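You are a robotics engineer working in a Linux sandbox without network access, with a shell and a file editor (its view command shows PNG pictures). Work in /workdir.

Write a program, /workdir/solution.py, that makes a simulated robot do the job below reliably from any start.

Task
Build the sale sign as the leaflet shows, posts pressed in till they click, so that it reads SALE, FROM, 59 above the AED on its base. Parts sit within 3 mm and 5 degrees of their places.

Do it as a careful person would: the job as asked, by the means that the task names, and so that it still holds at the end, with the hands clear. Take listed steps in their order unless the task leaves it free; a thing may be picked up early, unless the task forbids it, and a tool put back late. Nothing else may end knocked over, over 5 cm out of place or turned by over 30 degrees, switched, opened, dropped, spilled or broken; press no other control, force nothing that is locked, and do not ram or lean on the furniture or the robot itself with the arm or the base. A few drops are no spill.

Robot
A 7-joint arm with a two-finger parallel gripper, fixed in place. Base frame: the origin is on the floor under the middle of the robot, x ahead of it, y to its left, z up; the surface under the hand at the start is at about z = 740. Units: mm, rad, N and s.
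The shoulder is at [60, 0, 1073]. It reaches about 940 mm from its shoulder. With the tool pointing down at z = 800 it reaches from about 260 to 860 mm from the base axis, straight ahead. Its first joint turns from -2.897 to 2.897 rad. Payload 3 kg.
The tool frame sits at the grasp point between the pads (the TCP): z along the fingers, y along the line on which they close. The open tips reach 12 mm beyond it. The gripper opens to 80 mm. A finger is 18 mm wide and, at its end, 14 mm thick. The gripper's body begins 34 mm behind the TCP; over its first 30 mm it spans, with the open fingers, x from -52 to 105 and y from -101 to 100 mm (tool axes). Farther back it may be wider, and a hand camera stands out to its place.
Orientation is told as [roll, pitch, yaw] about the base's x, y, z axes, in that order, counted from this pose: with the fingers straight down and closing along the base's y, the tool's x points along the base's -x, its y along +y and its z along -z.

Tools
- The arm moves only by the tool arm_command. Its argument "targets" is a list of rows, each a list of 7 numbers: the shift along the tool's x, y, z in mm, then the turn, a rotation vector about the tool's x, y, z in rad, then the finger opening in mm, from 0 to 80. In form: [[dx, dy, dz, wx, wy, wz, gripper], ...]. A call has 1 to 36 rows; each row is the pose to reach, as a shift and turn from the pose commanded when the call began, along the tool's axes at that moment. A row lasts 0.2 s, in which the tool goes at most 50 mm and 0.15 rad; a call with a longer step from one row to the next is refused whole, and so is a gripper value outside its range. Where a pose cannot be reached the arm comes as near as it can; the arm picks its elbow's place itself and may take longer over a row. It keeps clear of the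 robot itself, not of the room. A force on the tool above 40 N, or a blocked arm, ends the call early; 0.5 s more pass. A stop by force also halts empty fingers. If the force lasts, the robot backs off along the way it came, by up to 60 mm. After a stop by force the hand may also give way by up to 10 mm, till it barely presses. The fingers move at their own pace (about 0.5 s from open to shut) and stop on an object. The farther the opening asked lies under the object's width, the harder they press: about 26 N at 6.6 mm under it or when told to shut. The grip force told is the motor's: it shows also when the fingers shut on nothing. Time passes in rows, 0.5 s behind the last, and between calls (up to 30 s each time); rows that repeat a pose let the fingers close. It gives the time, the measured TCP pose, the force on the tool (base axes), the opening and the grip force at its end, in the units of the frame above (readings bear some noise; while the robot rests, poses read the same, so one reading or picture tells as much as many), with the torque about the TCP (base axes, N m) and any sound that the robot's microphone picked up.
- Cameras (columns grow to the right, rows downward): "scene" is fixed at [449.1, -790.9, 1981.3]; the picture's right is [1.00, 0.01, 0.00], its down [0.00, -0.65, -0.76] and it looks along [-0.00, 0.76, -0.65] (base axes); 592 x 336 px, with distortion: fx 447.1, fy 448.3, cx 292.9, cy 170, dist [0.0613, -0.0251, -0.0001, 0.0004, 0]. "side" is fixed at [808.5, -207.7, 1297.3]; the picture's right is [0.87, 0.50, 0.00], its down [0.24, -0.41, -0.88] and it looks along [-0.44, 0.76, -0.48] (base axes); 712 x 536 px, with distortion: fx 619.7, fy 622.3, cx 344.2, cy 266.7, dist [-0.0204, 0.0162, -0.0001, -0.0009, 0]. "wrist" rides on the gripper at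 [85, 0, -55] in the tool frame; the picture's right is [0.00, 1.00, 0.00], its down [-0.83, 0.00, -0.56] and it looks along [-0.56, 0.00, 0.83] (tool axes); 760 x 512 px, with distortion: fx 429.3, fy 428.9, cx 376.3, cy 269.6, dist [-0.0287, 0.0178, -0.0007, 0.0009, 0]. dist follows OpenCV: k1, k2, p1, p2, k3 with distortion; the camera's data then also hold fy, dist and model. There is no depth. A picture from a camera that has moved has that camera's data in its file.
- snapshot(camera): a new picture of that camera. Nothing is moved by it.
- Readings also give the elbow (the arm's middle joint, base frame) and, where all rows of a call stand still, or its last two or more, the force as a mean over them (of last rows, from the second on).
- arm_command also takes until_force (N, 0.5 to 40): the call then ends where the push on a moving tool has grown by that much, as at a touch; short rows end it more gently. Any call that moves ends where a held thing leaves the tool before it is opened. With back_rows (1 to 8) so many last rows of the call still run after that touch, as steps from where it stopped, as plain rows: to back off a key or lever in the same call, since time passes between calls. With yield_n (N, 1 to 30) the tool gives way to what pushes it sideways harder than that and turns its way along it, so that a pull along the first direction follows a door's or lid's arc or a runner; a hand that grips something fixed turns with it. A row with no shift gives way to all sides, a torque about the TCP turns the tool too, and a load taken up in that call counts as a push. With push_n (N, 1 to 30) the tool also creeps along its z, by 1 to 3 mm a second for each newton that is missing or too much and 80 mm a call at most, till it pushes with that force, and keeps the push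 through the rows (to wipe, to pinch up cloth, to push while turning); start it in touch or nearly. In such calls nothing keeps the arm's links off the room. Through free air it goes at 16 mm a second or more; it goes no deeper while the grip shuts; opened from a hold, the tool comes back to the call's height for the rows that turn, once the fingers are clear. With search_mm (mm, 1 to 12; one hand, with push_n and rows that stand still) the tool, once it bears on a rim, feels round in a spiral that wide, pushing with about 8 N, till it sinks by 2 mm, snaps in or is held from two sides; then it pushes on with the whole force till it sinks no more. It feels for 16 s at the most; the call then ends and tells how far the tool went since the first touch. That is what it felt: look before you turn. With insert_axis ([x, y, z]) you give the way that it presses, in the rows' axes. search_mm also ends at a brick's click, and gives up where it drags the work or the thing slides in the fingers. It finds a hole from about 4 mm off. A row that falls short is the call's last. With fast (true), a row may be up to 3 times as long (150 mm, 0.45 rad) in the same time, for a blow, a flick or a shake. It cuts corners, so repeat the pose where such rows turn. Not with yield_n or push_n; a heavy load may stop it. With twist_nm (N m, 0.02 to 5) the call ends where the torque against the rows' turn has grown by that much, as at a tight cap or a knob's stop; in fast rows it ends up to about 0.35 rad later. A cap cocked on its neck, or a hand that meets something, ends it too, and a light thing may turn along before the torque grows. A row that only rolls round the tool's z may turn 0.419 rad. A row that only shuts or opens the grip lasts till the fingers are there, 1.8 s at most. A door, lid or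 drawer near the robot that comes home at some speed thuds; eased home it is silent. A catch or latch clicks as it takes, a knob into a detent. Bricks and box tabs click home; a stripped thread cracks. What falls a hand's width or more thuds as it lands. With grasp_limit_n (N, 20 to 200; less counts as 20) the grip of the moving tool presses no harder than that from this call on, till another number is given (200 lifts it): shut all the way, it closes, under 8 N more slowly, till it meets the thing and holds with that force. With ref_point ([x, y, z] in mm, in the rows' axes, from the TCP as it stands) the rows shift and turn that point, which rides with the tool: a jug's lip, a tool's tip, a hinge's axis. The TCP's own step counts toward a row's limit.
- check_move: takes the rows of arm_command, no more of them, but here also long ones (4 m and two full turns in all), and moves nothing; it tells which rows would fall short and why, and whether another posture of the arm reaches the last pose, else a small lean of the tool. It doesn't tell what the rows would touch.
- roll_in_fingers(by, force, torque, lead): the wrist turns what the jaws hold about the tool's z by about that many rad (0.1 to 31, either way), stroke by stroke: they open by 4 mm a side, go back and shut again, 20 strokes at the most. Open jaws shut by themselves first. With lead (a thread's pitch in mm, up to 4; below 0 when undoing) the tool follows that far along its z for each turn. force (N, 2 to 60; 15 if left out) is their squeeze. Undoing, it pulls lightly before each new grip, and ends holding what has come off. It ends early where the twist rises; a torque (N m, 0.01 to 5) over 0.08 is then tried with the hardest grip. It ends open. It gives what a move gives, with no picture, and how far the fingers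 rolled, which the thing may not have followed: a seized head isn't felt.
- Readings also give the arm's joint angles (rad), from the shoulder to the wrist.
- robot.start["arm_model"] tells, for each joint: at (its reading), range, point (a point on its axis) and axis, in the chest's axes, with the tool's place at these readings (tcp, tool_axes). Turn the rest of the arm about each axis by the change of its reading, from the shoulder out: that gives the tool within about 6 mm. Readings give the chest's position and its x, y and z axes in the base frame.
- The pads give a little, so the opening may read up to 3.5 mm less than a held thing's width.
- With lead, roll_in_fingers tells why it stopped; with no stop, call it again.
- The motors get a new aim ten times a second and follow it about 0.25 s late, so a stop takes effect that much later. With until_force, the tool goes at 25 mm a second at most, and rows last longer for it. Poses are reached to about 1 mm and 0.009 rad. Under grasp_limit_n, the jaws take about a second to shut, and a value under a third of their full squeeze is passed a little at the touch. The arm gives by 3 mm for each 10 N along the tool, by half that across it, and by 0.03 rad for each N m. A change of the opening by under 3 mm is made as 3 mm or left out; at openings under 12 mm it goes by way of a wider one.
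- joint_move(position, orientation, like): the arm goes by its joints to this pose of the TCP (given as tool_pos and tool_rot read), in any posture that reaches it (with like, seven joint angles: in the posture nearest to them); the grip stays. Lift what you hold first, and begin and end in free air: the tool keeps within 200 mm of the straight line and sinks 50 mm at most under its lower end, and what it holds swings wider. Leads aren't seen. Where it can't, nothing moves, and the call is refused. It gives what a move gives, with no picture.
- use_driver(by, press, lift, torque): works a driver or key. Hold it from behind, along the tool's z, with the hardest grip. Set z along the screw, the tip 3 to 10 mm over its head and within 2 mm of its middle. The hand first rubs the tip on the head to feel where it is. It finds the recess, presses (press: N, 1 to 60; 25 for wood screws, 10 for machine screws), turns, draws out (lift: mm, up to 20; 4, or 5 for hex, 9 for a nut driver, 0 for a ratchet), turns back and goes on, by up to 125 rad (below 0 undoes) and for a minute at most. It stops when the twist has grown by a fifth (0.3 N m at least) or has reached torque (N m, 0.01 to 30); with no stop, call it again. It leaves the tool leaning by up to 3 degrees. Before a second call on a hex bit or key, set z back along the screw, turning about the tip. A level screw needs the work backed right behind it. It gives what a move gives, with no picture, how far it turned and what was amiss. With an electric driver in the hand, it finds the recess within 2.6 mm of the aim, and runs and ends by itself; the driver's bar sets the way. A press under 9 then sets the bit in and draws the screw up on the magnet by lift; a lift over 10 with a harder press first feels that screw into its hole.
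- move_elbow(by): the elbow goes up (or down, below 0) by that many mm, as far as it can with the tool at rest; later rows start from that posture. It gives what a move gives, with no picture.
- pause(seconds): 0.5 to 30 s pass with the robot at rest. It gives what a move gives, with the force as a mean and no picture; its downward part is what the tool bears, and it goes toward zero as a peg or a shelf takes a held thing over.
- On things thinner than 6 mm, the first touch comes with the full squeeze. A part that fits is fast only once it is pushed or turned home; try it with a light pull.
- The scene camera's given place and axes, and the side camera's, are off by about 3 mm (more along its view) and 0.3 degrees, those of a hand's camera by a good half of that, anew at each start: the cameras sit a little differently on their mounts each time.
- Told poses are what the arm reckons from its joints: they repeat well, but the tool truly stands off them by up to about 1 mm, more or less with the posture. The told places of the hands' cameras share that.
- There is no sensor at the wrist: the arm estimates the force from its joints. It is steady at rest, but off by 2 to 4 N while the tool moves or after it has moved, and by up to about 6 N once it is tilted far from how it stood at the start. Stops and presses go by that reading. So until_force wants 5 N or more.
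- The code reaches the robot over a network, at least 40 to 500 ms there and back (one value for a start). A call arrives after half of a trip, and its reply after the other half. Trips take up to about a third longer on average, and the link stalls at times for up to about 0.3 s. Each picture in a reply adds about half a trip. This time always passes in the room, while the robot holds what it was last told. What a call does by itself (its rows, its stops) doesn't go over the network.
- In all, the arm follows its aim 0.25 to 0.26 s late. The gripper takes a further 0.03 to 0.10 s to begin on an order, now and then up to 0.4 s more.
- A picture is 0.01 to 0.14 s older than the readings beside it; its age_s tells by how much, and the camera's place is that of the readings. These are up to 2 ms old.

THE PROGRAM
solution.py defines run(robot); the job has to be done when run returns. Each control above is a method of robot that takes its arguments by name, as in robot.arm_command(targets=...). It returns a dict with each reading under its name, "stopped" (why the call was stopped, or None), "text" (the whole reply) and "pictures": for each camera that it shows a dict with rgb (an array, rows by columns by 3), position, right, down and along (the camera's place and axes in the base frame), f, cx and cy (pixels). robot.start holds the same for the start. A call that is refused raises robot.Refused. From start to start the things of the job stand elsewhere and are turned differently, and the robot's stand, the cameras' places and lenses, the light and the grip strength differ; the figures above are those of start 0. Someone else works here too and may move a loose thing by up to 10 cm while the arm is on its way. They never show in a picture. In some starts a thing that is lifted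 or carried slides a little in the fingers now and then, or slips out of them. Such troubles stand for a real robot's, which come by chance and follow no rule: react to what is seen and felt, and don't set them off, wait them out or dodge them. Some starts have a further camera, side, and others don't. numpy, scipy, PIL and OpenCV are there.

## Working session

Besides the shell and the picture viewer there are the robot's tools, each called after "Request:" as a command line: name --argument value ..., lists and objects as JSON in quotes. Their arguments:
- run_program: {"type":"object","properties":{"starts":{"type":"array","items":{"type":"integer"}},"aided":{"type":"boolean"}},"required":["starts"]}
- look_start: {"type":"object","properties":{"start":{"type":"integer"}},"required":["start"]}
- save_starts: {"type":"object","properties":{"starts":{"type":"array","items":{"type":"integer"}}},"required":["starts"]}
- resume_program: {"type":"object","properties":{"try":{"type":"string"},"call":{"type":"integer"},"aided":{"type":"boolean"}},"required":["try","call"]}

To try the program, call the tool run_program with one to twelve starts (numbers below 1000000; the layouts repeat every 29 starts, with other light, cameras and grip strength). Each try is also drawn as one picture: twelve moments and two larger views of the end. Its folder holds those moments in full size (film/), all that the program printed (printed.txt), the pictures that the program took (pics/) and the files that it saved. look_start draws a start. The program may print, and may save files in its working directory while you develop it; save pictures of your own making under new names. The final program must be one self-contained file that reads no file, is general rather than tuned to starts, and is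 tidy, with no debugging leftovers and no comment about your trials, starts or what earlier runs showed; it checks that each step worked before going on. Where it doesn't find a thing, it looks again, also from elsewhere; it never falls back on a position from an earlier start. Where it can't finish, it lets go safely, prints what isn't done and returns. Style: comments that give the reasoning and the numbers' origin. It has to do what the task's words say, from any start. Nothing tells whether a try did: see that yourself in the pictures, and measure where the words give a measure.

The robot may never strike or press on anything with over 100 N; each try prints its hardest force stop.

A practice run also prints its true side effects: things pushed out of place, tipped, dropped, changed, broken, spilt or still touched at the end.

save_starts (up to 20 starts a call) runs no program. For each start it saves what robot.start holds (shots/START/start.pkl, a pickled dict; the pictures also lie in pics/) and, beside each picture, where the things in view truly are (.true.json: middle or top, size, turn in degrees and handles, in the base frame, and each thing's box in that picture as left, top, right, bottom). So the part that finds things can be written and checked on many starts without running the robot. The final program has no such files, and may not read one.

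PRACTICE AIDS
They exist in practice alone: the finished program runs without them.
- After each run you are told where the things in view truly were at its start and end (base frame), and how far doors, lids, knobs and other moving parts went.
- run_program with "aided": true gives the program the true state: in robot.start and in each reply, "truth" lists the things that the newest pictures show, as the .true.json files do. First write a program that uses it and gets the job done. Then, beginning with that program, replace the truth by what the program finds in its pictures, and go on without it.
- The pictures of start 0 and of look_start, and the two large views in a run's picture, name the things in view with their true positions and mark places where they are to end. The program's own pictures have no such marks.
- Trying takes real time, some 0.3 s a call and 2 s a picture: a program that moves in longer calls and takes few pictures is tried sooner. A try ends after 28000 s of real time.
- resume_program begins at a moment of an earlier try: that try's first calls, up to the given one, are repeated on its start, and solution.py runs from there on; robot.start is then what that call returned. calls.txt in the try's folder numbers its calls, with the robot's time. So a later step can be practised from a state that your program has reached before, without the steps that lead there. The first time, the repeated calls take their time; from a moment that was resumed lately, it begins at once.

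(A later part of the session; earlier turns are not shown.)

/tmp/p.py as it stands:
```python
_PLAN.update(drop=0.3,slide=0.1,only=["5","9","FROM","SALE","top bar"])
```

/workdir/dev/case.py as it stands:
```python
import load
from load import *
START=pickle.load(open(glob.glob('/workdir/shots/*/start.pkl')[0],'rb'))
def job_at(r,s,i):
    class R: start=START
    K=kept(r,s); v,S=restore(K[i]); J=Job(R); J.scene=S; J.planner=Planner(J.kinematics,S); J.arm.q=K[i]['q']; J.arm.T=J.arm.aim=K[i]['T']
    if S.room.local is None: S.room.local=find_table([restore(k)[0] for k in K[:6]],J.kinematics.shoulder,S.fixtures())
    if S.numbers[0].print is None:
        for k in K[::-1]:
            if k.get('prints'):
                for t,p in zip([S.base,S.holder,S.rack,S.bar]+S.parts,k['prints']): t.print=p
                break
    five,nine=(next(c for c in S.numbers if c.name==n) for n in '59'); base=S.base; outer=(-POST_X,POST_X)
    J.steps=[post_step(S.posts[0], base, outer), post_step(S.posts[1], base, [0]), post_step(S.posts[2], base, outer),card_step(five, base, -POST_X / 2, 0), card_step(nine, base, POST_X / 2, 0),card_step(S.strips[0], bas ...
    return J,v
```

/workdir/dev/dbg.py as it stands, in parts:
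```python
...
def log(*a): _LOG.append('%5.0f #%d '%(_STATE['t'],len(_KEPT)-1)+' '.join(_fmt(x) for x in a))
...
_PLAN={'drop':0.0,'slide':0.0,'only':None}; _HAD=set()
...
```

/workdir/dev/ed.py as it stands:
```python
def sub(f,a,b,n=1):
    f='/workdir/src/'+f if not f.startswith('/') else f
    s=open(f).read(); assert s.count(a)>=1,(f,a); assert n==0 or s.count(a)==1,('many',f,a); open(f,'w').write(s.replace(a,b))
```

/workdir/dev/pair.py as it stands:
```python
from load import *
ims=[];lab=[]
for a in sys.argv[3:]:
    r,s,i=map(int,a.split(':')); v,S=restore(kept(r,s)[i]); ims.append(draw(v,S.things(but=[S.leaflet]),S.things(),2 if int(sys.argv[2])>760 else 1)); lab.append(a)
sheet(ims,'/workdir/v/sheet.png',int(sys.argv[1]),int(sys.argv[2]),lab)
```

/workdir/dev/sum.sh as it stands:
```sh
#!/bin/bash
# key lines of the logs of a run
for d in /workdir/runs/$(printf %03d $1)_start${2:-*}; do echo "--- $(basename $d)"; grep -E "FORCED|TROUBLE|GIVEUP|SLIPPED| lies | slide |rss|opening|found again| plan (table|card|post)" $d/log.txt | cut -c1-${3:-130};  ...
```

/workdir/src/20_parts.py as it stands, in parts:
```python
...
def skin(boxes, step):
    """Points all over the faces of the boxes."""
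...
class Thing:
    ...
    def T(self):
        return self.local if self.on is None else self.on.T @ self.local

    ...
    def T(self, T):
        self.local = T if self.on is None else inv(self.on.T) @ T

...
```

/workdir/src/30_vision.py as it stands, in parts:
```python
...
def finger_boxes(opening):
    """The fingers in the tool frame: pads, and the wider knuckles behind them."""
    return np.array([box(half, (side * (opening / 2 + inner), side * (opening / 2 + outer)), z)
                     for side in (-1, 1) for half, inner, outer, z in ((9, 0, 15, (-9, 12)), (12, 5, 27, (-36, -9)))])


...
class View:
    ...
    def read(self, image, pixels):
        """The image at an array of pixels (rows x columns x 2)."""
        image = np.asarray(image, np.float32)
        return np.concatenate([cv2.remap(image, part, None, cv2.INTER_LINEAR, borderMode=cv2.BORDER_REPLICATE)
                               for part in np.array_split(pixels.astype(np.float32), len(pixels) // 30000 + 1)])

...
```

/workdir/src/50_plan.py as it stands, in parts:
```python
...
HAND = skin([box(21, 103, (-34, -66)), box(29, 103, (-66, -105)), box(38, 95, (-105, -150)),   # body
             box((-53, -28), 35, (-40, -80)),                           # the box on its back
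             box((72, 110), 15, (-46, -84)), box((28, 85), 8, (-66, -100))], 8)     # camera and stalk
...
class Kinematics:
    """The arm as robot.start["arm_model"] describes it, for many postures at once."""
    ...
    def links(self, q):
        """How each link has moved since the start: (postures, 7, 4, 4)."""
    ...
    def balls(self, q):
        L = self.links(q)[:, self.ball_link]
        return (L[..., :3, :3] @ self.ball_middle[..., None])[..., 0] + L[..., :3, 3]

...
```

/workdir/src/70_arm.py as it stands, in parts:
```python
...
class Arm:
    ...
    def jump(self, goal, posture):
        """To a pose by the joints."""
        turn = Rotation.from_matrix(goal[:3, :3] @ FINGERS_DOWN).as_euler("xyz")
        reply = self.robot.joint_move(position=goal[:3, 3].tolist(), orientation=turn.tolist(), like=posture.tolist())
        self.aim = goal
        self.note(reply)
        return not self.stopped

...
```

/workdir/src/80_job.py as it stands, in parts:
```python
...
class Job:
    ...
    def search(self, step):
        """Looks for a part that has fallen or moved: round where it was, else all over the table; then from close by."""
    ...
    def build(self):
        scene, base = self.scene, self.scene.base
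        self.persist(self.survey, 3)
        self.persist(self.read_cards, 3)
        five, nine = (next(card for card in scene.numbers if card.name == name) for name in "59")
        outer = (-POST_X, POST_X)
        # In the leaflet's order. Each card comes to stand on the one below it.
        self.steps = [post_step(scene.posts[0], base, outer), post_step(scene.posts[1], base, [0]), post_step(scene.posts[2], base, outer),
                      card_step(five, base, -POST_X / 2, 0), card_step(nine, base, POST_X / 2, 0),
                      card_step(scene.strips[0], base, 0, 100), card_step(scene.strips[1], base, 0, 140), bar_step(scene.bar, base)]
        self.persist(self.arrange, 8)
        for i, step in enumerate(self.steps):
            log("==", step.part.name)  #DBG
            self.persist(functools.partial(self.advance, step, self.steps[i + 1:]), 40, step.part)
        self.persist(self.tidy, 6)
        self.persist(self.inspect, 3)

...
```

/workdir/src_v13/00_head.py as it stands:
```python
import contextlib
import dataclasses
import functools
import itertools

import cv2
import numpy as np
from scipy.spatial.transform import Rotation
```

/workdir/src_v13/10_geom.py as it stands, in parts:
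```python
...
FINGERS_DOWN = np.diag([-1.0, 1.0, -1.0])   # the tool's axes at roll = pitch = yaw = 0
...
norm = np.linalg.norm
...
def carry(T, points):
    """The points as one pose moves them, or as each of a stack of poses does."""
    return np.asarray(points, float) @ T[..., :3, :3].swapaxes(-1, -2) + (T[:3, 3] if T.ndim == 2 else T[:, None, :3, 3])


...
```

```bash
cd /workdir && python - <<'E'
import glob,re,os,collections
n=0;tro=collections.defaultdict(list)
for d in sorted(glob.glob('runs/0*_start*')):
    r=int(d[5:8])
    if r<17 or not os.path.exists(d+'/log.txt'): continue
    L=open(d+'/log.txt').read().split('\n'); n+=1; ev=[]
    for i,l in enumerate(L):
        if 'TROUBLE' in l and 'slipped' in l and 'FORCED DROP' not in L[i-1]:
            g=next((x for x in L[i:i+3] if ' search ' in x),''); back=next((x for x in L[i::-1] if 'grasp off' in x),'0 ')
            ev.append('D:%s z%s dt%d'%(re.search('the (.*) slipped',l).group(1),g.split()[-1].strip(']') if g else '',int(l.split()[0])-int(back.split()[0])))
        if 'SLIPPED' in l and not any('FORCED SLIDE' in x for x in L[i-5:i]): ev.append('s')
    tro[int(d.split('start')[1])].append((r,ev))
for s in sorted(tro): print(s,[(r,e) for r,e in tro[s]])
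E
```

```text
0 [(20, [])]
1 [(19, []), (20, [])]
2 [(20, [])]
3 [(20, ['s', 's']), (25, ['D:5 z926.5 dt5'])]
4 [(20, [])]
5 [(20, [])]
6 [(21, [])]
7 [(21, ['s']), (25, ['D:second long post z1017.3 dt11'])]
8 [(19, ['s']), (21, ['D:SALE z916.1 dt9'])]
9 [(21, ['D:short post z853.5 dt4'])]
10 [(25, ['s', 'D:top bar z782.4 dt4', 'D:top bar z921.2 dt6'])]
11 [(21, [])]
12 [(21, [])]
13 [(22, ['s']), (23, ['s']), (25, ['s'])]
14 [(17, []), (18, []), (21, ['D:short post z856.9 dt10']), (23, ['D:short post z856.2 dt9', 'D:second long post z904.3 dt10'])]
15 [(23, ['D:top bar z785.6 dt6'])]
16 [(21, []), (23, []), (25, [])]
18 [(22, []), (23, []), (25, [])]
19 [(23, ['s'])]
20 [(22, [])]
21 [(22, []), (23, ['D:5 z766.2 dt8']), (25, ['s', 'D:9 z761.4 dt3', 's'])]
22 [(22, [])]
23 [(22, [])]
24 [(22, []), (23, [])]
25 [(22, [])]
26 [(22, ['D:second long post z904.5 dt12', 'D:second long post z788.6 dt27']), (25, ['D:first long post z979.2 dt9', 'D:top bar z778.6 dt5'])]
27 [(22, []), (23, ['s'])]
28 [(22, []), (23, [])]
```

```bash
cd /workdir/dev && cat > e.py <<'E'
from ed import sub
sub('70_arm.py','''        turn = Rotation.from_matrix(goal[:3, :3] @ FINGERS_DOWN).as_euler("xyz")
''','''        with warnings.catch_warnings():       # with a level hand the angles are not unique, but any will do
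            warnings.simplefilter("ignore")
            turn = Rotation.from_matrix(goal[:3, :3] @ FINGERS_DOWN).as_euler("xyz")
''')
sub('00_head.py','import itertools\n','import itertools\nimport warnings\n')
sub('80_job.py','''            log("==", step.part.name)  #DBG
''','''            log("==", step.part.name)  #DBG
            if step.part.name == _PLAN.get("until"): return  #DBG
''')
E
python e.py; cd ..; echo '_PLAN.update(drop=0.75,slide=0.0,only=["first long post","short post","second long post"],until="5")' > /tmp/p.py; ./build.sh /tmp/p.py
```

```text
2291 solution.py
```

Request:
run_program --starts '[7,1,4,11,17,20,22,25]' --aided true

```text
start 7: the program ran to its end; ended at 679 s after 317 calls; force stops 0; side effects: none; picture: runs/026_start7/film.png
truly, at the start (base frame, mm): sign base middle [436.0, 387.0, 757.0], turned -127.0 degrees; number nine card middle [276.0, 711.0, 798.0], turned -20.0 degrees; number five card middle [436.0, 653.0, 798.0], turned -20.0 degrees; red word strip middle [322.0, 561.0, 768.0], turned -20.0 degrees; white word strip middle [343.0, 618.0, 773.0], turned -20.0 degrees; black top bar middle [676.0, 261.0, 748.0], turned -49.0 degrees; long post middle [749.0, 346.0, 862.0], turned -21.0 degrees; short post middle [693.0, 367.0, 809.0], turned -21.0 degrees; long post middle [805.0, 324.0, 862.0], turned -21.0 degrees; number three card middle [356.0, 682.0, 798.0], turned -20.0 degrees; card rack middle [334.0, 624.0, 751.0], turned -20.0 degrees
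truly, at the end (base frame, mm): sign base middle [436.0, 387.0, 757.0], turned -127.0 degrees; number nine card middle [276.0, 711.0, 798.0], turned -20.0 degrees; number five card middle [436.0, 653.0, 798.0], turned -20.0 degrees; red word strip middle [322.0, 561.0, 768.0], turned -20.0 degrees; white word strip middle [343.0, 618.0, 773.0], turned -20.0 degrees; black top bar middle [676.0, 261.0, 748.0], turned -49.0 degrees; long post middle [386.0, 323.0, 868.0], turned -128.0 degrees; short post middle [436.0, 387.0, 814.0], turned -128.0 degrees; long post middle [485.0, 452.0, 868.0], turned -127.0 degrees; card rack middle [334.0, 624.0, 751.0], turned -20.0 degrees; number three card middle [356.0, 682.0, 798.0], turned -20.0 degrees; post holder middle [749.0, 345.0, 754.0], turned -21.0 degrees; sale sign leaflet middle [864.0, 545.0, 873.0], turned -45.0 degrees
Trying again: the first long post slipped out of the fingers.
Trying again: the short post slipped out of the fingers.
Trying again: the second long post slipped out of the fingers.
Not in place: 5, 9, FROM, SALE, top bar.

start 1: the program ran to its end; ended at 495 s after 227 calls; force stops 0; side effects: none; picture: runs/026_start1/film.png
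truly, at the start (base frame, mm): sign base middle [434.0, 387.0, 757.0], turned -172.0 degrees; number nine card middle [227.0, 774.0, 798.0], turned -13.0 degrees; number five card middle [393.0, 736.0, 798.0], turned -13.0 degrees; red word strip middle [292.0, 631.0, 768.0], turned -13.0 degrees; white word strip middle [305.0, 689.0, 773.0], turned -13.0 degrees; black top bar middle [572.0, 537.0, 748.0], turned 119.0 degrees; long post middle [713.0, 281.0, 862.0], turned -76.0 degrees; short post middle [699.0, 339.0, 809.0], turned -76.0 degrees; long post middle [727.0, 223.0, 862.0], turned -76.0 degrees; card rack middle [296.0, 694.0, 751.0], turned -13.0 degrees; number three card middle [310.0, 755.0, 798.0], turned -13.0 degrees
truly, at the end (base frame, mm): sign base middle [434.0, 387.0, 757.0], turned -172.0 degrees; number nine card middle [227.0, 774.0, 798.0], turned -13.0 degrees; number five card middle [393.0, 736.0, 798.0], turned -13.0 degrees; red word strip middle [292.0, 631.0, 768.0], turned -13.0 degrees; white word strip middle [305.0, 689.0, 773.0], turned -13.0 degrees; black top bar middle [572.0, 537.0, 748.0], turned 119.0 degrees; long post middle [515.0, 399.0, 868.0], turned 8.0 degrees; short post middle [434.0, 387.0, 814.0], turned -171.0 degrees; long post middle [354.0, 375.0, 868.0], turned -171.0 degrees; card rack middle [296.0, 694.0, 751.0], turned -13.0 degrees; number three card middle [310.0, 755.0, 798.0], turned -13.0 degrees; post holder middle [712.0, 281.0, 754.0], turned -76.0 degrees
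Trying again: the short post slipped out of the fingers.
Trying again: the second long post slipped out of the fingers.
Not in place: 5, 9, FROM, SALE, top bar.

start 4: the program ran to its end; ended at 350 s after 175 calls; force stops 0; side effects: none; picture: runs/026_start4/film.png
truly, at the start (base frame, mm): sign base middle [507.0, 499.0, 757.0], turned 148.0 degrees; number nine card middle [128.0, 687.0, 798.0], turned -17.0 degrees; number five card middle [290.0, 636.0, 798.0], turned -17.0 degrees; red word strip middle [181.0, 539.0, 768.0], turned -17.0 degrees; white word strip middle [199.0, 597.0, 773.0], turned -17.0 degrees; black top bar middle [581.0, 177.0, 748.0], turned -72.0 degrees; long post middle [730.0, 374.0, 862.0], turned -38.0 degrees; short post middle [683.0, 411.0, 809.0], turned -38.0 degrees; long post middle [777.0, 336.0, 862.0], turned -38.0 degrees; number three card middle [209.0, 662.0, 798.0], turned -17.0 degrees; card rack middle [191.0, 602.0, 751.0], turned -17.0 degrees
truly, at the end (base frame, mm): sign base middle [507.0, 499.0, 757.0], turned 148.0 degrees; number nine card middle [128.0, 687.0, 798.0], turned -17.0 degrees; number five card middle [290.0, 636.0, 798.0], turned -17.0 degrees; red word strip middle [181.0, 539.0, 768.0], turned -17.0 degrees; white word strip middle [199.0, 597.0, 773.0], turned -17.0 degrees; black top bar middle [581.0, 177.0, 748.0], turned -72.0 degrees; long post middle [576.0, 456.0, 868.0], turned -32.0 degrees; short post middle [507.0, 499.0, 814.0], turned -32.0 degrees; long post middle [486.0, 525.0, 886.0], turned -32.0 degrees
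Trying again: the first long post slipped out of the fingers.
Trying again: the second long post slipped out of the fingers.
Trying again: there is no free way.
Cannot go on: there is no free way.
Not in place: second long post, 5, 9, FROM, SALE, top bar.

start 11: the program ran to its end; ended at 596 s after 277 calls; force stops 0; side effects: none; picture: runs/026_start11/film.png
truly, at the start (base frame, mm): sign base middle [506.0, 512.0, 757.0], turned 75.0 degrees; number nine card middle [220.0, 736.0, 798.0], turned -46.0 degrees; number five card middle [338.0, 613.0, 798.0], turned -46.0 degrees; red word strip middle [196.0, 581.0, 768.0], turned -46.0 degrees; white word strip middle [239.0, 622.0, 773.0], turned -46.0 degrees; black top bar middle [544.0, 209.0, 748.0], turned 126.0 degrees; long post middle [640.0, 309.0, 862.0], turned -33.0 degrees; short post middle [590.0, 342.0, 809.0], turned -33.0 degrees; long post middle [691.0, 276.0, 862.0], turned -33.0 degrees; card rack middle [234.0, 631.0, 751.0], turned -46.0 degrees; number three card middle [279.0, 675.0, 798.0], turned -46.0 degrees
truly, at the end (base frame, mm): sign base middle [506.0, 512.0, 757.0], turned 75.0 degrees; number nine card middle [220.0, 736.0, 798.0], turned -46.0 degrees; number five card middle [338.0, 613.0, 798.0], turned -46.0 degrees; red word strip middle [196.0, 581.0, 768.0], turned -46.0 degrees; white word strip middle [239.0, 622.0, 773.0], turned -46.0 degrees; black top bar middle [544.0, 209.0, 748.0], turned 126.0 degrees; long post middle [485.0, 433.0, 868.0], turned -105.0 degrees; short post middle [506.0, 512.0, 814.0], turned 75.0 degrees; long post middle [526.0, 591.0, 868.0], turned 75.0 degrees; number three card middle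 [279.0, 675.0, 798.0], turned -46.0 degrees; sale sign leaflet middle [812.0, 606.0, 873.0], turned -46.0 degrees; card rack middle [234.0, 631.0, 751.0], turned -46.0 degrees; post holder middle [616.0, 265.0, 754.0], turned -33.0 degrees
Trying again: the first long post slipped out of the fingers.
Trying again: the short post slipped out of the fingers.
Not in place: 5, 9, FROM, SALE, top bar.

start 17: the program ran to its end; ended at 328 s after 172 calls; force stops 0; side effects: none; picture: runs/026_start17/film.png
truly, at the start (base frame, mm): sign base middle [453.0, 475.0, 757.0], turned 85.0 degrees; number nine card middle [271.0, 791.0, 798.0], turned -37.0 degrees; number five card middle [406.0, 687.0, 798.0], turned -37.0 degrees; red word strip middle [271.0, 634.0, 768.0], turned -37.0 degrees; white word strip middle [307.0, 681.0, 773.0], turned -37.0 degrees; black top bar middle [409.0, 208.0, 748.0], turned 83.0 degrees; long post middle [731.0, 409.0, 862.0], turned -23.0 degrees; short post middle [676.0, 433.0, 809.0], turned -23.0 degrees; long post middle [786.0, 385.0, 862.0], turned -23.0 degrees
truly, at the end (base frame, mm): sign base middle [452.0, 475.0, 757.0], turned 85.0 degrees; number nine card middle [271.0, 791.0, 798.0], turned -37.0 degrees; number five card middle [406.0, 687.0, 798.0], turned -37.0 degrees; red word strip middle [271.0, 634.0, 768.0], turned -37.0 degrees; white word strip middle [307.0, 681.0, 773.0], turned -37.0 degrees; black top bar middle [406.0, 206.0, 748.0], turned 84.0 degrees; long post middle [460.0, 556.0, 868.0], turned 84.0 degrees; short post middle [452.0, 475.0, 814.0], turned 85.0 degrees; long post middle [445.0, 393.0, 868.0], turned 84.0 degrees; post holder middle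 [731.0, 409.0, 754.0], turned -23.0 degrees; card rack middle [301.0, 689.0, 751.0], turned -37.0 degrees; number three card middle [339.0, 739.0, 798.0], turned -37.0 degrees; sale sign leaflet middle [734.0, 684.0, 873.0], turned -47.0 degrees
Trying again: the first long post slipped out of the fingers.
Trying again: the second long post slipped out of the fingers.
Not in place: 5, 9, FROM, SALE, top bar.

start 20: the program ran to its end; ended at 657 s after 317 calls; force stops 0; side effects: none; picture: runs/026_start20/film.png
truly, at the start (base frame, mm): sign base middle [359.0, 343.0, 757.0], turned 22.0 degrees; number nine card middle [301.0, 756.0, 798.0], turned -49.0 degrees; number five card middle [413.0, 628.0, 798.0], turned -49.0 degrees; red word strip middle [269.0, 602.0, 768.0], turned -49.0 degrees; white word strip middle [314.0, 642.0, 773.0], turned -49.0 degrees; black top bar middle [542.0, 527.0, 748.0], turned -28.0 degrees; long post middle [598.0, 207.0, 862.0], turned -76.0 degrees; short post middle [583.0, 266.0, 809.0], turned -76.0 degrees; long post middle [612.0, 149.0, 862.0], turned -76.0 degrees; post holder middle [598.0, 207.0, 754.0], turned -76.0 degrees
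truly, at the end (base frame, mm): sign base middle [359.0, 343.0, 757.0], turned 22.0 degrees; number nine card middle [301.0, 756.0, 798.0], turned -49.0 degrees; number five card middle [413.0, 628.0, 798.0], turned -49.0 degrees; red word strip middle [269.0, 602.0, 768.0], turned -49.0 degrees; white word strip middle [314.0, 642.0, 773.0], turned -49.0 degrees; black top bar middle [542.0, 527.0, 748.0], turned -28.0 degrees; long post middle [284.0, 312.0, 868.0], turned -158.0 degrees; short post middle [359.0, 343.0, 814.0], turned -158.0 degrees; long post middle [435.0, 375.0, 868.0], turned -158.0 degrees; post holder middle [597.0, 207.0, 754.0], turned -76.0 degrees; number three card middle [357.0, 692.0, 798.0], turned -49.0 degrees; card rack middle [310.0, 651.0, 751.0], turned -49.0 degrees; sale sign leaflet middle [795.0, 540.0, 873.0], turned -44.0 degrees
Trying again: the first long post slipped out of the fingers.
Trying again: a move was refused (it found no way there; nothing moved).
The second long post has shifted in the fingers, so it is set down and taken anew.
Trying again: the second long post slipped out of the fingers.
Not in place: 5, 9, FROM, SALE, top bar.

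start 22: the program ran to its end; ended at 583 s after 260 calls; force stops 0; side effects: none; picture: runs/026_start22/film.png
truly, at the start (base frame, mm): sign base middle [482.0, 580.0, 757.0], turned -164.0 degrees; number nine card middle [59.0, 791.0, 798.0], turned -17.0 degrees; number five card middle [221.0, 740.0, 798.0], turned -17.0 degrees; red word strip middle [112.0, 643.0, 768.0], turned -17.0 degrees; white word strip middle [130.0, 701.0, 773.0], turned -17.0 degrees; black top bar middle [463.0, 212.0, 748.0], turned -87.0 degrees; long post middle [648.0, 420.0, 862.0], turned -58.0 degrees; short post middle [616.0, 471.0, 809.0], turned -58.0 degrees; long post middle [680.0, 369.0, 862.0], turned -58.0 degrees; card rack middle [121.0, 706.0, 751.0], turned -17.0 degrees; number three card middle [140.0, 766.0, 798.0], turned -17.0 degrees
truly, at the end (base frame, mm): sign base middle [482.0, 580.0, 757.0], turned -164.0 degrees; number nine card middle [59.0, 791.0, 798.0], turned -17.0 degrees; number five card middle [221.0, 740.0, 798.0], turned -17.0 degrees; red word strip middle [112.0, 643.0, 768.0], turned -17.0 degrees; white word strip middle [130.0, 701.0, 773.0], turned -17.0 degrees; black top bar middle [463.0, 212.0, 748.0], turned -87.0 degrees; long post middle [404.0, 558.0, 868.0], turned 16.0 degrees; short post middle [482.0, 580.0, 814.0], turned -164.0 degrees; long post middle [563.0, 682.0, 748.0], turned -124.0 degrees; sale sign leaflet middle [653.0, 763.0, 873.0], turned -42.0 degrees; post holder middle [648.0, 420.0, 754.0], turned -58.0 degrees; number three card middle [140.0, 766.0, 798.0], turned -17.0 degrees
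Trying again: the first long post slipped out of the fingers.
Trying again: the short post slipped out of the fingers.
Trying again: the short post is not where it was.
Trying again: the second long post slipped out of the fingers.
Cannot go on: the second long post cannot be brought within reach.
Not in place: second long post, 5, 9, FROM, SALE, top bar.

start 25: the program ran to its end; ended at 584 s after 260 calls; force stops 0; side effects: none; picture: runs/026_start25/film.png
truly, at the start (base frame, mm): sign base middle [466.0, 259.0, 757.0], turned -11.0 degrees; number nine card middle [541.0, 594.0, 798.0], turned -74.0 degrees; number five card middle [588.0, 431.0, 798.0], turned -74.0 degrees; red word strip middle [447.0, 468.0, 768.0], turned -74.0 degrees; white word strip middle [505.0, 485.0, 773.0], turned -74.0 degrees; black top bar middle [507.0, 62.0, 748.0], turned -83.0 degrees; long post middle [697.0, 87.0, 862.0], turned -93.0 degrees; short post middle [701.0, 147.0, 809.0], turned -93.0 degrees; long post middle [694.0, 27.0, 862.0], turned -93.0 degrees; post holder middle [697.0, 87.0, 754.0], turned -93.0 degrees
truly, at the end (base frame, mm): sign base middle [467.0, 259.0, 757.0], turned -11.0 degrees; number nine card middle [541.0, 594.0, 798.0], turned -74.0 degrees; number five card middle [588.0, 431.0, 798.0], turned -74.0 degrees; red word strip middle [447.0, 468.0, 768.0], turned -74.0 degrees; white word strip middle [505.0, 485.0, 773.0], turned -74.0 degrees; black top bar middle [501.0, 59.0, 748.0], turned -82.0 degrees; long post middle [387.0, 275.0, 868.0], turned -11.0 degrees; short post middle [467.0, 259.0, 814.0], turned 168.0 degrees; long post middle [547.0, 244.0, 868.0], turned 167.0 degrees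; post holder middle [697.0, 87.0, 754.0], turned -93.0 degrees; number three card middle [565.0, 512.0, 798.0], turned -74.0 degrees; card rack middle [505.0, 495.0, 751.0], turned -74.0 degrees; sale sign leaflet middle [904.0, 157.0, 873.0], turned -91.0 degrees
Trying again: the first long post slipped out of the fingers.
Trying again: the short post slipped out of the fingers.
Trying again: a move was refused (it found no way there; nothing moved).
Trying again: the second long post slipped out of the fingers.
Not in place: 5, 9, FROM, SALE, top bar.
```

```bash
cd /workdir/dev && ./sum.sh 26 4 | uniq -f2 | head -20; ./sum.sh 26 22 | tail -8; grep -h -B3 refused ../runs/026_*/log.txt | cut -c1-200; grep -h LEG ../runs/026_*/log.txt; n=$(grep -m1 "no free way" ../runs/026_start4/log.txt | awk '{print $2}' | tr -d '#'); m=$(grep GIVEUP ../runs/026_start22/log.txt | awk '{print $2}' | tr -d '#'); echo $n $m; grep -B6 -m1 "no free way" ../runs/026_start4/log.txt | cut -c1-200; python pair.py 3 620 26:4:$((n-1)) 26:4:$n 26:4:$((n+1)) 26:22:$((m-2)) 26:22:$((m-1)) 26:22:$m
```

```text
--- 026_start4
   84 #13 FORCED DROP 0.49 [632.0 431.3 1118.0]
   84 #13 TROUBLE the first long post slipped out of the fingers
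  130 #19 lies None True [0.00 -1.00 0.00] [585.9 532.2 748.0]
  130 #19 plan table 1.27 [0.00 -9.56 11.0] [0.00 0.92 -0.39] [262.8 321.0 8.00] [-0.39 0.00 -0.92]
  211 #29 lies None True [0.00 1.00 0.00] [358.8 321.8 748.0]
  335 #44 FORCED DROP 0.83 [478.6 527.6 1267.5]
  335 #44 TROUBLE the second long post slipped out of the fingers
  336 #44 TROUBLE there is no free way
  336 #44 GIVEUP there is no free way
  350 #45 rss 279
  364 #44 lies None True [0.07 -0.93 0.37] [517.5 533.2 768.4]
  390 #46 TROUBLE the short post is not where it was
  432 #52 lies None True [0.06 -0.94 0.35] [517.3 533.3 768.0]
  523 #61 FORCED DROP 0.57 [609.3 519.5 1036.3]
  523 #61 TROUBLE the second long post slipped out of the fingers
  564 #67 lies None True [0.00 1.00 0.00] [560.3 684.4 748.0]
  564 #67 GIVEUP the second long post cannot be brought within reach
  583 #68 rss 290
  357 #41 held (1.00 1.00) [0.27 -1.00 -3.58]
  357 #41 load 1.00 [-0.00 0.33 -0.74 -1.15 0.38 -0.41] 0.86
  357 #41 way 2 (1027 945) [0.37 0.49 -0.01 2.60 1.54 1.57 0.05]
  360 #41 TROUBLE a move was refused (it found no way there; nothing moved)
  360 #41 way 2 (1228 1027) [-0.28 0.56 0.63 2.30 -1.67 0.31 -0.72]
  366 #41 TROUBLE a move was refused (it found no way there; nothing moved)
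--
  266 #34 way 2 (995 991) [0.60 -0.09 -0.03 2.37 -0.00 1.01 0.00]
  270 #35 check base 0.80 [-0.57 0.09 0.00 0.00 0.00 0.16]
  270 #35 way 2 (1316 1127) [1.50 0.40 -0.93 2.65 2.42 0.39 0.79]
  290 #35 TROUBLE a move was refused (it found no way there; nothing moved)
--
  290 #35 way 2 (1070 1041) [0.60 -0.09 -0.03 2.37 -0.00 1.01 0.00]
  304 #36 check base 0.80 [-0.11 -0.15 0.00 0.00 0.00 -0.22]
  304 #36 way 2 (1290 1129) [1.54 0.45 -0.95 2.61 2.36 0.40 -2.23]
  322 #36 TROUBLE a move was refused (it found no way there; nothing moved)
--
  322 #36 way 2 (1054 1141) [0.60 -0.09 -0.03 2.37 -0.00 1.01 0.00]
  338 #37 check base 0.80 [0.15 -0.16 0.00 0.00 0.00 -0.26]
  338 #37 way 2 (1315 1127) [1.51 0.40 -0.94 2.65 2.42 0.39 -2.34]
  357 #37 TROUBLE a move was refused (it found no way there; nothing moved)
--
  357 #37 way 2 (1063 1141) [0.60 -0.09 -0.03 2.37 -0.00 1.01 0.00]
  373 #38 check base 0.77 [0.03 0.50 0.00 0.00 0.00 0.95]
  373 #38 way 2 (1315 1129) [1.53 0.45 -0.94 2.61 2.36 0.39 0.90]
  387 #38 TROUBLE a move was refused (it found no way there; nothing moved)
44 67
  327 #44 load 0.69 [0.00 -0.24 -0.15 -2.06 -1.37 -2.94] 0.33
  327 #44 way 2 (1134 1286) [1.00 0.42 0.00 1.72 -0.18 1.01 1.66]
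  334 #44   !! (heard: thud)
  335 #44 FORCED DROP 0.83 [478.6 527.6 1267.5]
  335 #44 TROUBLE the second long post slipped out of the fingers
  335 #44 search second long post [479.9 526.4 1185.0]
  336 #44 TROUBLE there is no free way
```

View /workdir/v/sheet.png

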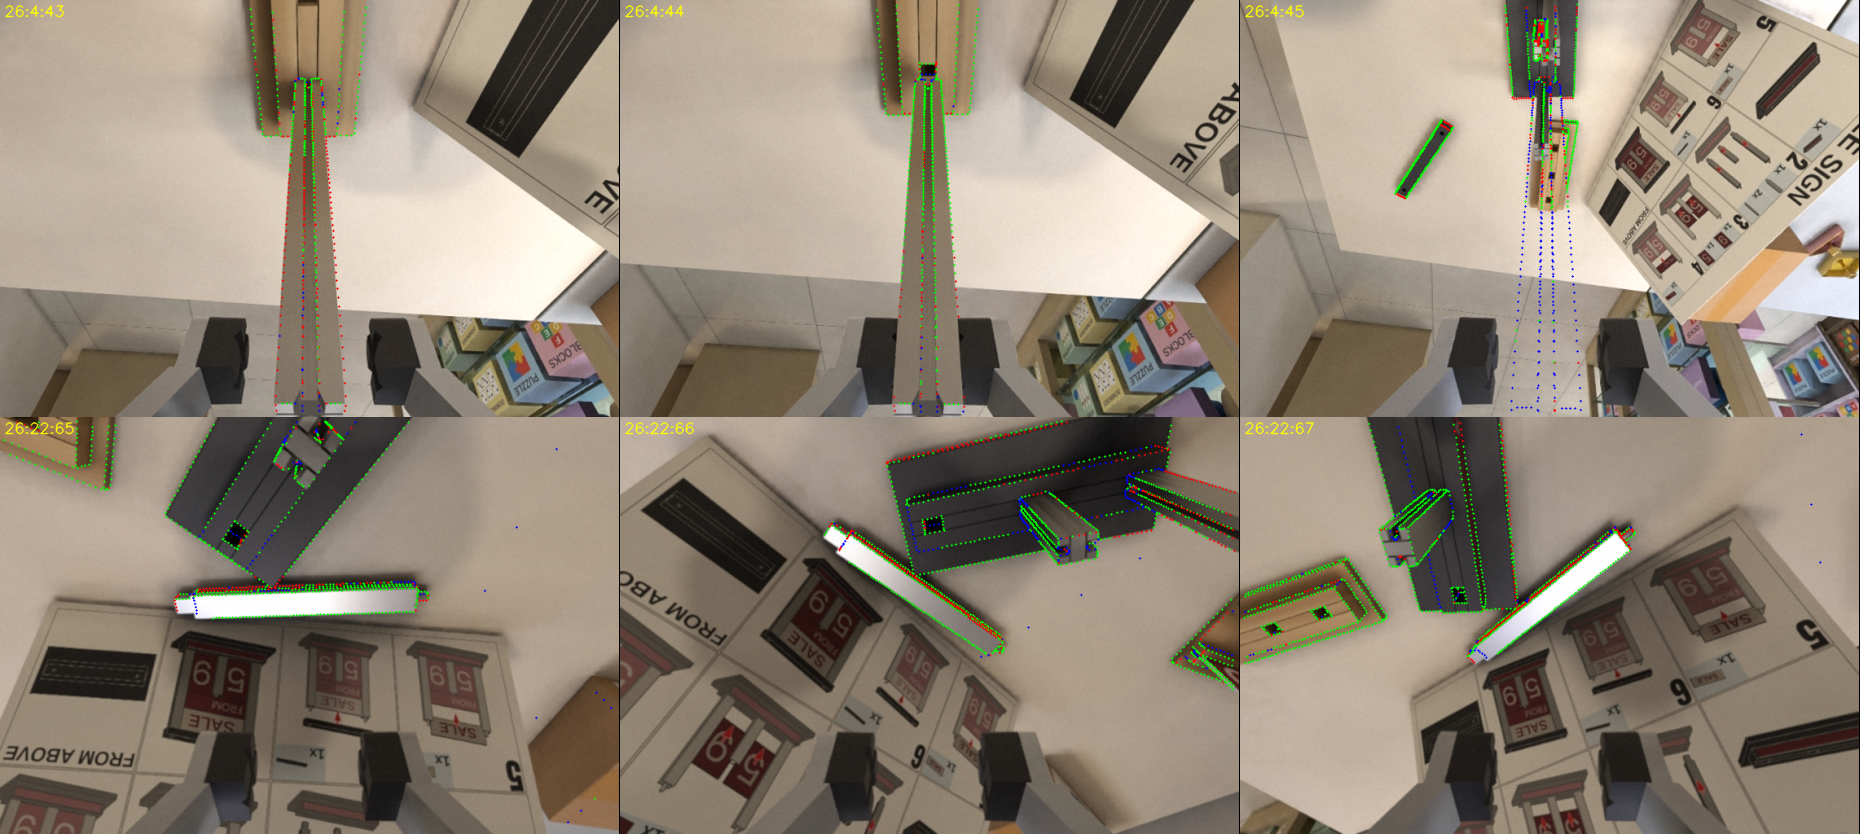

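```bash
cd /workdir/dev && cat > /tmp/t.py <<'E'
import sys; sys.path.insert(0,'/workdir/dev')
from case import *
import re
K=Kinematics(START)
def selfroom(q):
    L=K.links(q)[0]; T=L[6]@K.tool; pts=carry(T,np.vstack([HAND,skin(finger_boxes(20),10)]))
    sh=K.shoulder; el=carry(L[2],K.point[3])
    def seg(p,a,b):
        t=np.clip((p-a)@(b-a)/((b-a)@(b-a)),0,1); return norm(p-a-t[:,None]*(b-a),axis=1).min()
    B=K.balls(q)[0]
    return [round(seg(pts,sh-[0,0,500],sh)),round(seg(pts,sh,el)),round(seg(B[10:],sh-[0,0,500],sh))],T[:3,3].round(0),T[:3,2].round(2)
rows=[]
for d in sorted(glob.glob('/workdir/runs/02[2-6]_*/log.txt')):
    L=open(d).read().split('\n')
    for i,l in enumerate(L):
        m=re.search(r' way \d+ \((.*)\) \[(.*)\]',l)
        if m:
            q=np.array(m.group(2).split(),float); ref='refused' in L[i+1]; s=selfroom(q)
            if ref or min(s[0])<260: rows.append((min(s[0]),ref,d[14:26],q.tolist(),m.group(1),s))
for r in sorted(rows,key=lambda r:r[0])[:28]+[r for r in rows if r[1]]: print(*r)
E
python /tmp/t.py
```

```text
186 False 022_start23/ [0.74, -0.85, -0.06, 2.7, -0.04, 1.44, 0.05] 783 1099 ([186, 186, 321], array([ 269.,  164., 1099.]), array([-0.12, -0.09, -0.99]))
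186 False 022_start23/ [0.74, -0.84, -0.06, 2.7, -0.04, 1.44, 0.05] 787 1099 ([186, 186, 321], array([ 269.,  164., 1096.]), array([-0.12, -0.1 , -0.99]))
189 False 025_start26/ [0.78, -0.84, -0.06, 2.69, -0.04, 1.44, 0.05] 860 1149 ([189, 189, 324], array([ 264.,  174., 1100.]), array([-0.11, -0.1 , -0.99]))
207 False 022_start23/ [0.51, 0.22, 0.07, 2.72, -2.1, 0.27, -0.49] 992 934 ([207, 266, 239], array([326., 209., 783.]), array([ 0.39, -0.  , -0.92]))
221 False 022_start23/ [0.73, -0.37, -0.07, 2.84, -0.04, 0.82, 0.03] 1099 930 ([221, 230, 276], array([314., 199., 930.]), array([-0.11, -0.09, -0.99]))
221 False 022_start23/ [0.73, -0.37, -0.07, 2.84, -0.04, 0.82, 0.03] 1099 930 ([221, 230, 276], array([314., 199., 930.]), array([-0.11, -0.09, -0.99]))
222 False 025_start26/ [0.77, -0.38, -0.07, 2.83, -0.03, 0.84, 0.03] 1100 936 ([222, 231, 280], array([307., 211., 936.]), array([-0.12, -0.09, -0.99]))
225 False 025_start26/ [0.77, -0.37, -0.07, 2.82, -0.03, 0.84, 0.03] 1099 937 ([225, 234, 283], array([309., 213., 936.]), array([-0.11, -0.09, -0.99]))
229 False 022_start23/ [0.68, -0.38, -0.01, 2.88, 0.22, 0.7, 1.13] 930 930 ([229, 233, 260], array([311., 218., 928.]), array([-0.13,  0.08, -0.99]))
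231 False 025_start26/ [0.75, -0.4, -0.05, 2.87, -0.24, 0.72, -1.12] 937 936 ([231, 234, 260], array([325., 207., 937.]), array([ 0.06, -0.13, -0.99]))
231 False 025_start26/ [0.72, -0.4, -0.0, 2.87, 0.21, 0.72, 1.14] 937 936 ([231, 234, 264], array([303., 232., 937.]), array([-0.12,  0.08, -0.99]))
231 False 026_start1/l [-1.01, 0.64, 1.14, 2.71, -2.07, 0.62, 1.95] 943 842 ([252, 307, 231], array([410., 145., 791.]), array([ 0.38,  0.01, -0.92]))
232 False 022_start23/ [0.55, -0.72, -0.02, 2.65, -0.17, 1.24, -1.37] 1099 1099 ([232, 232, 333], array([ 354.,  141., 1100.]), array([ 0.05, -0.14, -0.99]))
232 False 022_start23/ [0.77, -0.72, 0.03, 2.65, 0.18, 1.24, 1.36] 1100 1099 ([232, 232, 334], array([ 267.,  253., 1100.]), array([-0.12,  0.09, -0.99]))
232 False 022_start23/ [0.77, -0.72, 0.03, 2.65, 0.17, 1.24, 1.36] 1099 1099 ([232, 232, 334], array([ 268.,  252., 1099.]), array([-0.12,  0.08, -0.99]))
233 False 022_start23/ [0.7, -0.38, -0.05, 2.87, -0.25, 0.7, -1.11] 930 930 ([233, 236, 260], array([336., 194., 931.]), array([ 0.06, -0.13, -0.99]))
233 False 022_start23/ [0.68, -0.38, -0.01, 2.87, 0.22, 0.7, 1.13] 930 930 ([233, 236, 264], array([315., 221., 932.]), array([-0.12,  0.09, -0.99]))
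233 False 022_start23/ [0.55, -0.72, -0.02, 2.65, -0.17, 1.23, -1.37] 1099 1099 ([233, 233, 333], array([ 356.,  142., 1100.]), array([ 0.06, -0.13, -0.99]))
233 False 022_start23/ [0.7, -0.38, -0.05, 2.87, -0.25, 0.7, -1.11] 930 930 ([233, 236, 260], array([336., 194., 931.]), array([ 0.06, -0.13, -0.99]))
233 False 025_start26/ [0.59, -0.71, -0.02, 2.65, -0.17, 1.23, -1.37] 1099 1099 ([233, 233, 333], array([ 350.,  154., 1097.]), array([ 0.06, -0.14, -0.99]))
233 False 025_start26/ [0.81, -0.71, 0.03, 2.65, 0.18, 1.23, 1.36] 1099 1099 ([233, 233, 334], array([ 258.,  263., 1097.]), array([-0.13,  0.08, -0.99]))
234 False 025_start26/ [0.75, -0.38, -0.05, 2.86, -0.24, 0.72, -1.12] 936 937 ([234, 237, 264], array([327., 208., 934.]), array([ 0.06, -0.13, -0.99]))
234 False 025_start26/ [0.72, -0.38, -0.0, 2.86, 0.22, 0.72, 1.14] 936 937 ([234, 237, 267], array([304., 234., 934.]), array([-0.13,  0.08, -0.99]))
238 True 026_start20/ [0.37, 0.49, -0.01, 2.6, 1.54, 1.57, 0.05] 1027 945 ([238, 303, 304], array([289., 306., 844.]), array([-0.38,  0.92, -0.01]))
239 False 022_start23/ [1.04, -0.81, -0.09, 2.81, -0.09, 0.83, 0.05] 1074 1092 ([239, 239, 285], array([ 269.,  292., 1095.]), array([ 0.17,  0.25, -0.95]))
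239 False 022_start23/ [1.04, -0.81, -0.09, 2.81, -0.09, 0.83, 0.05] 1074 1092 ([239, 239, 285], array([ 269.,  292., 1095.]), array([ 0.17,  0.25, -0.95]))
239 False 022_start23/ [1.04, -0.81, -0.09, 2.81, -0.09, 0.83, 0.05] 1013 1092 ([239, 239, 285], array([ 269.,  292., 1095.]), array([ 0.17,  0.25, -0.95]))
239 False 022_start23/ [0.86, -0.8, 0.09, 2.81, 0.1, 0.83, -0.1] 1101 1092 ([239, 239, 285], array([ 268.,  293., 1091.]), array([ 0.17,  0.24, -0.95]))
413 True 022_start18/ [-0.04, 0.53, 0.15, 2.16, 2.03, -0.12, 1.17] 793 843 ([426, 413, 422], array([580., -33., 793.]), array([ 0.39, -0.  , -0.92]))
413 True 022_start18/ [-0.04, 0.53, 0.15, 2.16, 2.03, -0.12, 1.17] 852 793 ([426, 413, 422], array([580., -33., 793.]), array([ 0.39, -0.  , -0.92]))
413 True 022_start18/ [-0.04, 0.53, 0.15, 2.16, 2.03, -0.12, 1.17] 852 793 ([426, 413, 422], array([580., -33., 793.]), array([ 0.39, -0.  , -0.92]))
413 True 022_start18/ [-0.04, 0.53, 0.15, 2.16, 2.03, -0.12, 1.17] 852 793 ([426, 413, 422], array([580., -33., 793.]), array([ 0.39, -0.  , -0.92]))
413 True 022_start18/ [-0.04, 0.53, 0.15, 2.16, 2.03, -0.12, 1.17] 852 793 ([426, 413, 422], array([580., -33., 793.]), array([ 0.39, -0.  , -0.92]))
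413 True 022_start18/ [-0.04, 0.53, 0.15, 2.16, 2.03, -0.12, 1.17] 852 793 ([426, 413, 422], array([580., -33., 793.]), array([ 0.39, -0.  , -0.92]))
413 True 022_start18/ [-0.04, 0.53, 0.15, 2.16, 2.03, -0.12, 1.17] 852 793 ([426, 413, 422], array([580., -33., 793.]), array([ 0.39, -0.  , -0.92]))
413 True 022_start18/ [-0.04, 0.53, 0.15, 2.16, 2.03, -0.12, 1.17] 852 793 ([426, 413, 422], array([580., -33., 793.]), array([ 0.39, -0.  , -0.92]))
413 True 022_start18/ [-0.04, 0.53, 0.15, 2.16, 2.03, -0.12, 1.17] 852 793 ([426, 413, 422], array([580., -33., 793.]), array([ 0.39, -0.  , -0.92]))
413 True 022_start18/ [-0.04, 0.53, 0.15, 2.16, 2.03, -0.12, 1.17] 852 793 ([426, 413, 422], array([580., -33., 793.]), array([ 0.39, -0.  , -0.92]))
413 True 022_start18/ [-0.04, 0.53, 0.15, 2.16, 2.03, -0.12, 1.17] 852 793 ([426, 413, 422], array([580., -33., 793.]), array([ 0.39, -0.  , -0.92]))
413 True 022_start18/ [-0.04, 0.53, 0.15, 2.16, 2.03, -0.12, 1.17] 852 793 ([426, 413, 422], array([580., -33., 793.]), array([ 0.39, -0.  , -0.92]))
413 True 022_start18/ [-0.04, 0.53, 0.15, 2.16, 2.03, -0.12, 1.17] 852 793 ([426, 413, 422], array([580., -33., 793.]), array([ 0.39, -0.  , -0.92]))
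413 True 022_start18/ [-0.04, 0.53, 0.15, 2.16, 2.03, -0.12, 1.17] 852 793 ([426, 413, 422], array([580., -33., 793.]), array([ 0.39, -0.  , -0.92]))
413 True 022_start18/ [-0.04, 0.53, 0.15, 2.16, 2.03, -0.12, 1.17] 852 793 ([426, 413, 422], array([580., -33., 793.]), array([ 0.39, -0.  , -0.92]))
413 True 022_start18/ [-0.04, 0.53, 0.15, 2.16, 2.03, -0.12, 1.17] 852 793 ([426, 413, 422], array([580., -33., 793.]), array([ 0.39, -0.  , -0.92]))
413 True 022_start18/ [-0.04, 0.53, 0.15, 2.16, 2.03, -0.12, 1.17] 852 793 ([426, 413, 422], array([580., -33., 793.]), array([ 0.39, -0.  , -0.92]))
413 True 022_start18/ [-0.04, 0.53, 0.15, 2.16, 2.03, -0.12, 1.17] 852 793 ([426, 413, 422], array([580., -33., 793.]), array([ 0.39, -0.  , -0.92]))
413 True 022_start18/ [-0.04, 0.53, 0.15, 2.16, 2.03, -0.12, 1.17] 852 793 ([426, 413, 422], array([580., -33., 793.]), array([ 0.39, -0.  , -0.92]))
413 True 022_start18/ [-0.04, 0.53, 0.15, 2.16, 2.03, -0.12, 1.17] 852 793 ([426, 413, 422], array([580., -33., 793.]), array([ 0.39, -0.  , -0.92]))
413 True 022_start18/ [-0.04, 0.53, 0.15, 2.16, 2.03, -0.12, 1.17] 852 793 ([426, 413, 422], array([580., -33., 793.]), array([ 0.39, -0.  , -0.92]))
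413 True 022_start18/ [-0.04, 0.53, 0.15, 2.16, 2.03, -0.12, 1.17] 852 793 ([426, 413, 422], array([580., -33., 793.]), array([ 0.39, -0.  , -0.92]))
413 True 022_start18/ [-0.04, 0.53, 0.15, 2.16, 2.03, -0.12, 1.17] 852 793 ([426, 413, 422], array([580., -33., 793.]), array([ 0.39, -0.  , -0.92]))
413 True 022_start18/ [-0.04, 0.53, 0.15, 2.16, 2.03, -0.12, 1.17] 852 793 ([426, 413, 422], array([580., -33., 793.]), array([ 0.39, -0.  , -0.92]))
413 True 022_start18/ [-0.04, 0.53, 0.15, 2.16, 2.03, -0.12, 1.17] 852 793 ([426, 413, 422], array([580., -33., 793.]), array([ 0.39, -0.  , -0.92]))
413 True 022_start18/ [-0.04, 0.53, 0.15, 2.16, 2.03, -0.12, 1.17] 852 793 ([426, 413, 422], array([580., -33., 793.]), array([ 0.39, -0.  , -0.92]))
413 True 022_start18/ [-0.04, 0.53, 0.15, 2.16, 2.03, -0.12, 1.17] 852 793 ([426, 413, 422], array([580., -33., 793.]), array([ 0.39, -0.  , -0.92]))
413 True 022_start18/ [-0.04, 0.53, 0.15, 2.16, 2.03, -0.12, 1.17] 852 793 ([426, 413, 422], array([580., -33., 793.]), array([ 0.39, -0.  , -0.92]))
413 True 022_start18/ [-0.04, 0.53, 0.15, 2.16, 2.03, -0.12, 1.17] 852 793 ([426, 413, 422], array([580., -33., 793.]), array([ 0.39, -0.  , -0.92]))
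413 True 022_start18/ [-0.04, 0.53, 0.15, 2.16, 2.03, -0.12, 1.17] 852 793 ([426, 413, 422], array([580., -33., 793.]), array([ 0.39, -0.  , -0.92]))
413 True 022_start18/ [-0.04, 0.53, 0.15, 2.16, 2.03, -0.12, 1.17] 852 793 ([426, 413, 422], array([580., -33., 793.]), array([ 0.39, -0.  , -0.92]))
413 True 022_start18/ [-0.04, 0.53, 0.15, 2.16, 2.03, -0.12, 1.17] 852 793 ([426, 413, 422], array([580., -33., 793.]), array([ 0.39, -0.  , -0.92]))
413 True 022_start18/ [-0.04, 0.53, 0.15, 2.16, 2.03, -0.12, 1.17] 852 793 ([426, 413, 422], array([580., -33., 793.]), array([ 0.39, -0.  , -0.92]))
413 True 022_start18/ [-0.04, 0.53, 0.15, 2.16, 2.03, -0.12, 1.17] 852 793 ([426, 413, 422], array([580., -33., 793.]), array([ 0.39, -0.  , -0.92]))
413 True 022_start18/ [-0.04, 0.53, 0.15, 2.16, 2.03, -0.12, 1.17] 852 793 ([426, 413, 422], array([580., -33., 793.]), array([ 0.39, -0.  , -0.92]))
413 True 022_start18/ [-0.04, 0.53, 0.15, 2.16, 2.03, -0.12, 1.17] 852 793 ([426, 413, 422], array([580., -33., 793.]), array([ 0.39, -0.  , -0.92]))
238 True 026_start20/ [0.37, 0.49, -0.01, 2.6, 1.54, 1.57, 0.05] 1027 945 ([238, 303, 304], array([289., 306., 844.]), array([-0.38,  0.92, -0.01]))
355 True 026_start20/ [-0.28, 0.56, 0.63, 2.3, -1.67, 0.31, -0.72] 1228 1027 ([375, 398, 355], array([524., 245., 802.]), array([ 0.36,  0.09, -0.93]))
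270 True 026_start25/ [1.5, 0.4, -0.93, 2.65, 2.42, 0.39, 0.79] 1316 1127 ([271, 317, 270], array([426., 145., 802.]), array([ 0.42,  0.27, -0.87]))
276 True 026_start25/ [1.54, 0.45, -0.95, 2.61, 2.36, 0.4, -2.23] 1290 1129 ([276, 332, 288], array([441., 157., 806.]), array([ 0.42,  0.27, -0.86]))
258 True 026_start25/ [1.51, 0.4, -0.94, 2.65, 2.42, 0.39, -2.34] 1315 1127 ([258, 317, 271], array([427., 145., 804.]), array([ 0.42,  0.27, -0.86]))
288 True 026_start25/ [1.53, 0.45, -0.94, 2.61, 2.36, 0.39, 0.9] 1315 1129 ([290, 331, 288], array([440., 155., 804.]), array([ 0.42,  0.26, -0.87]))
```

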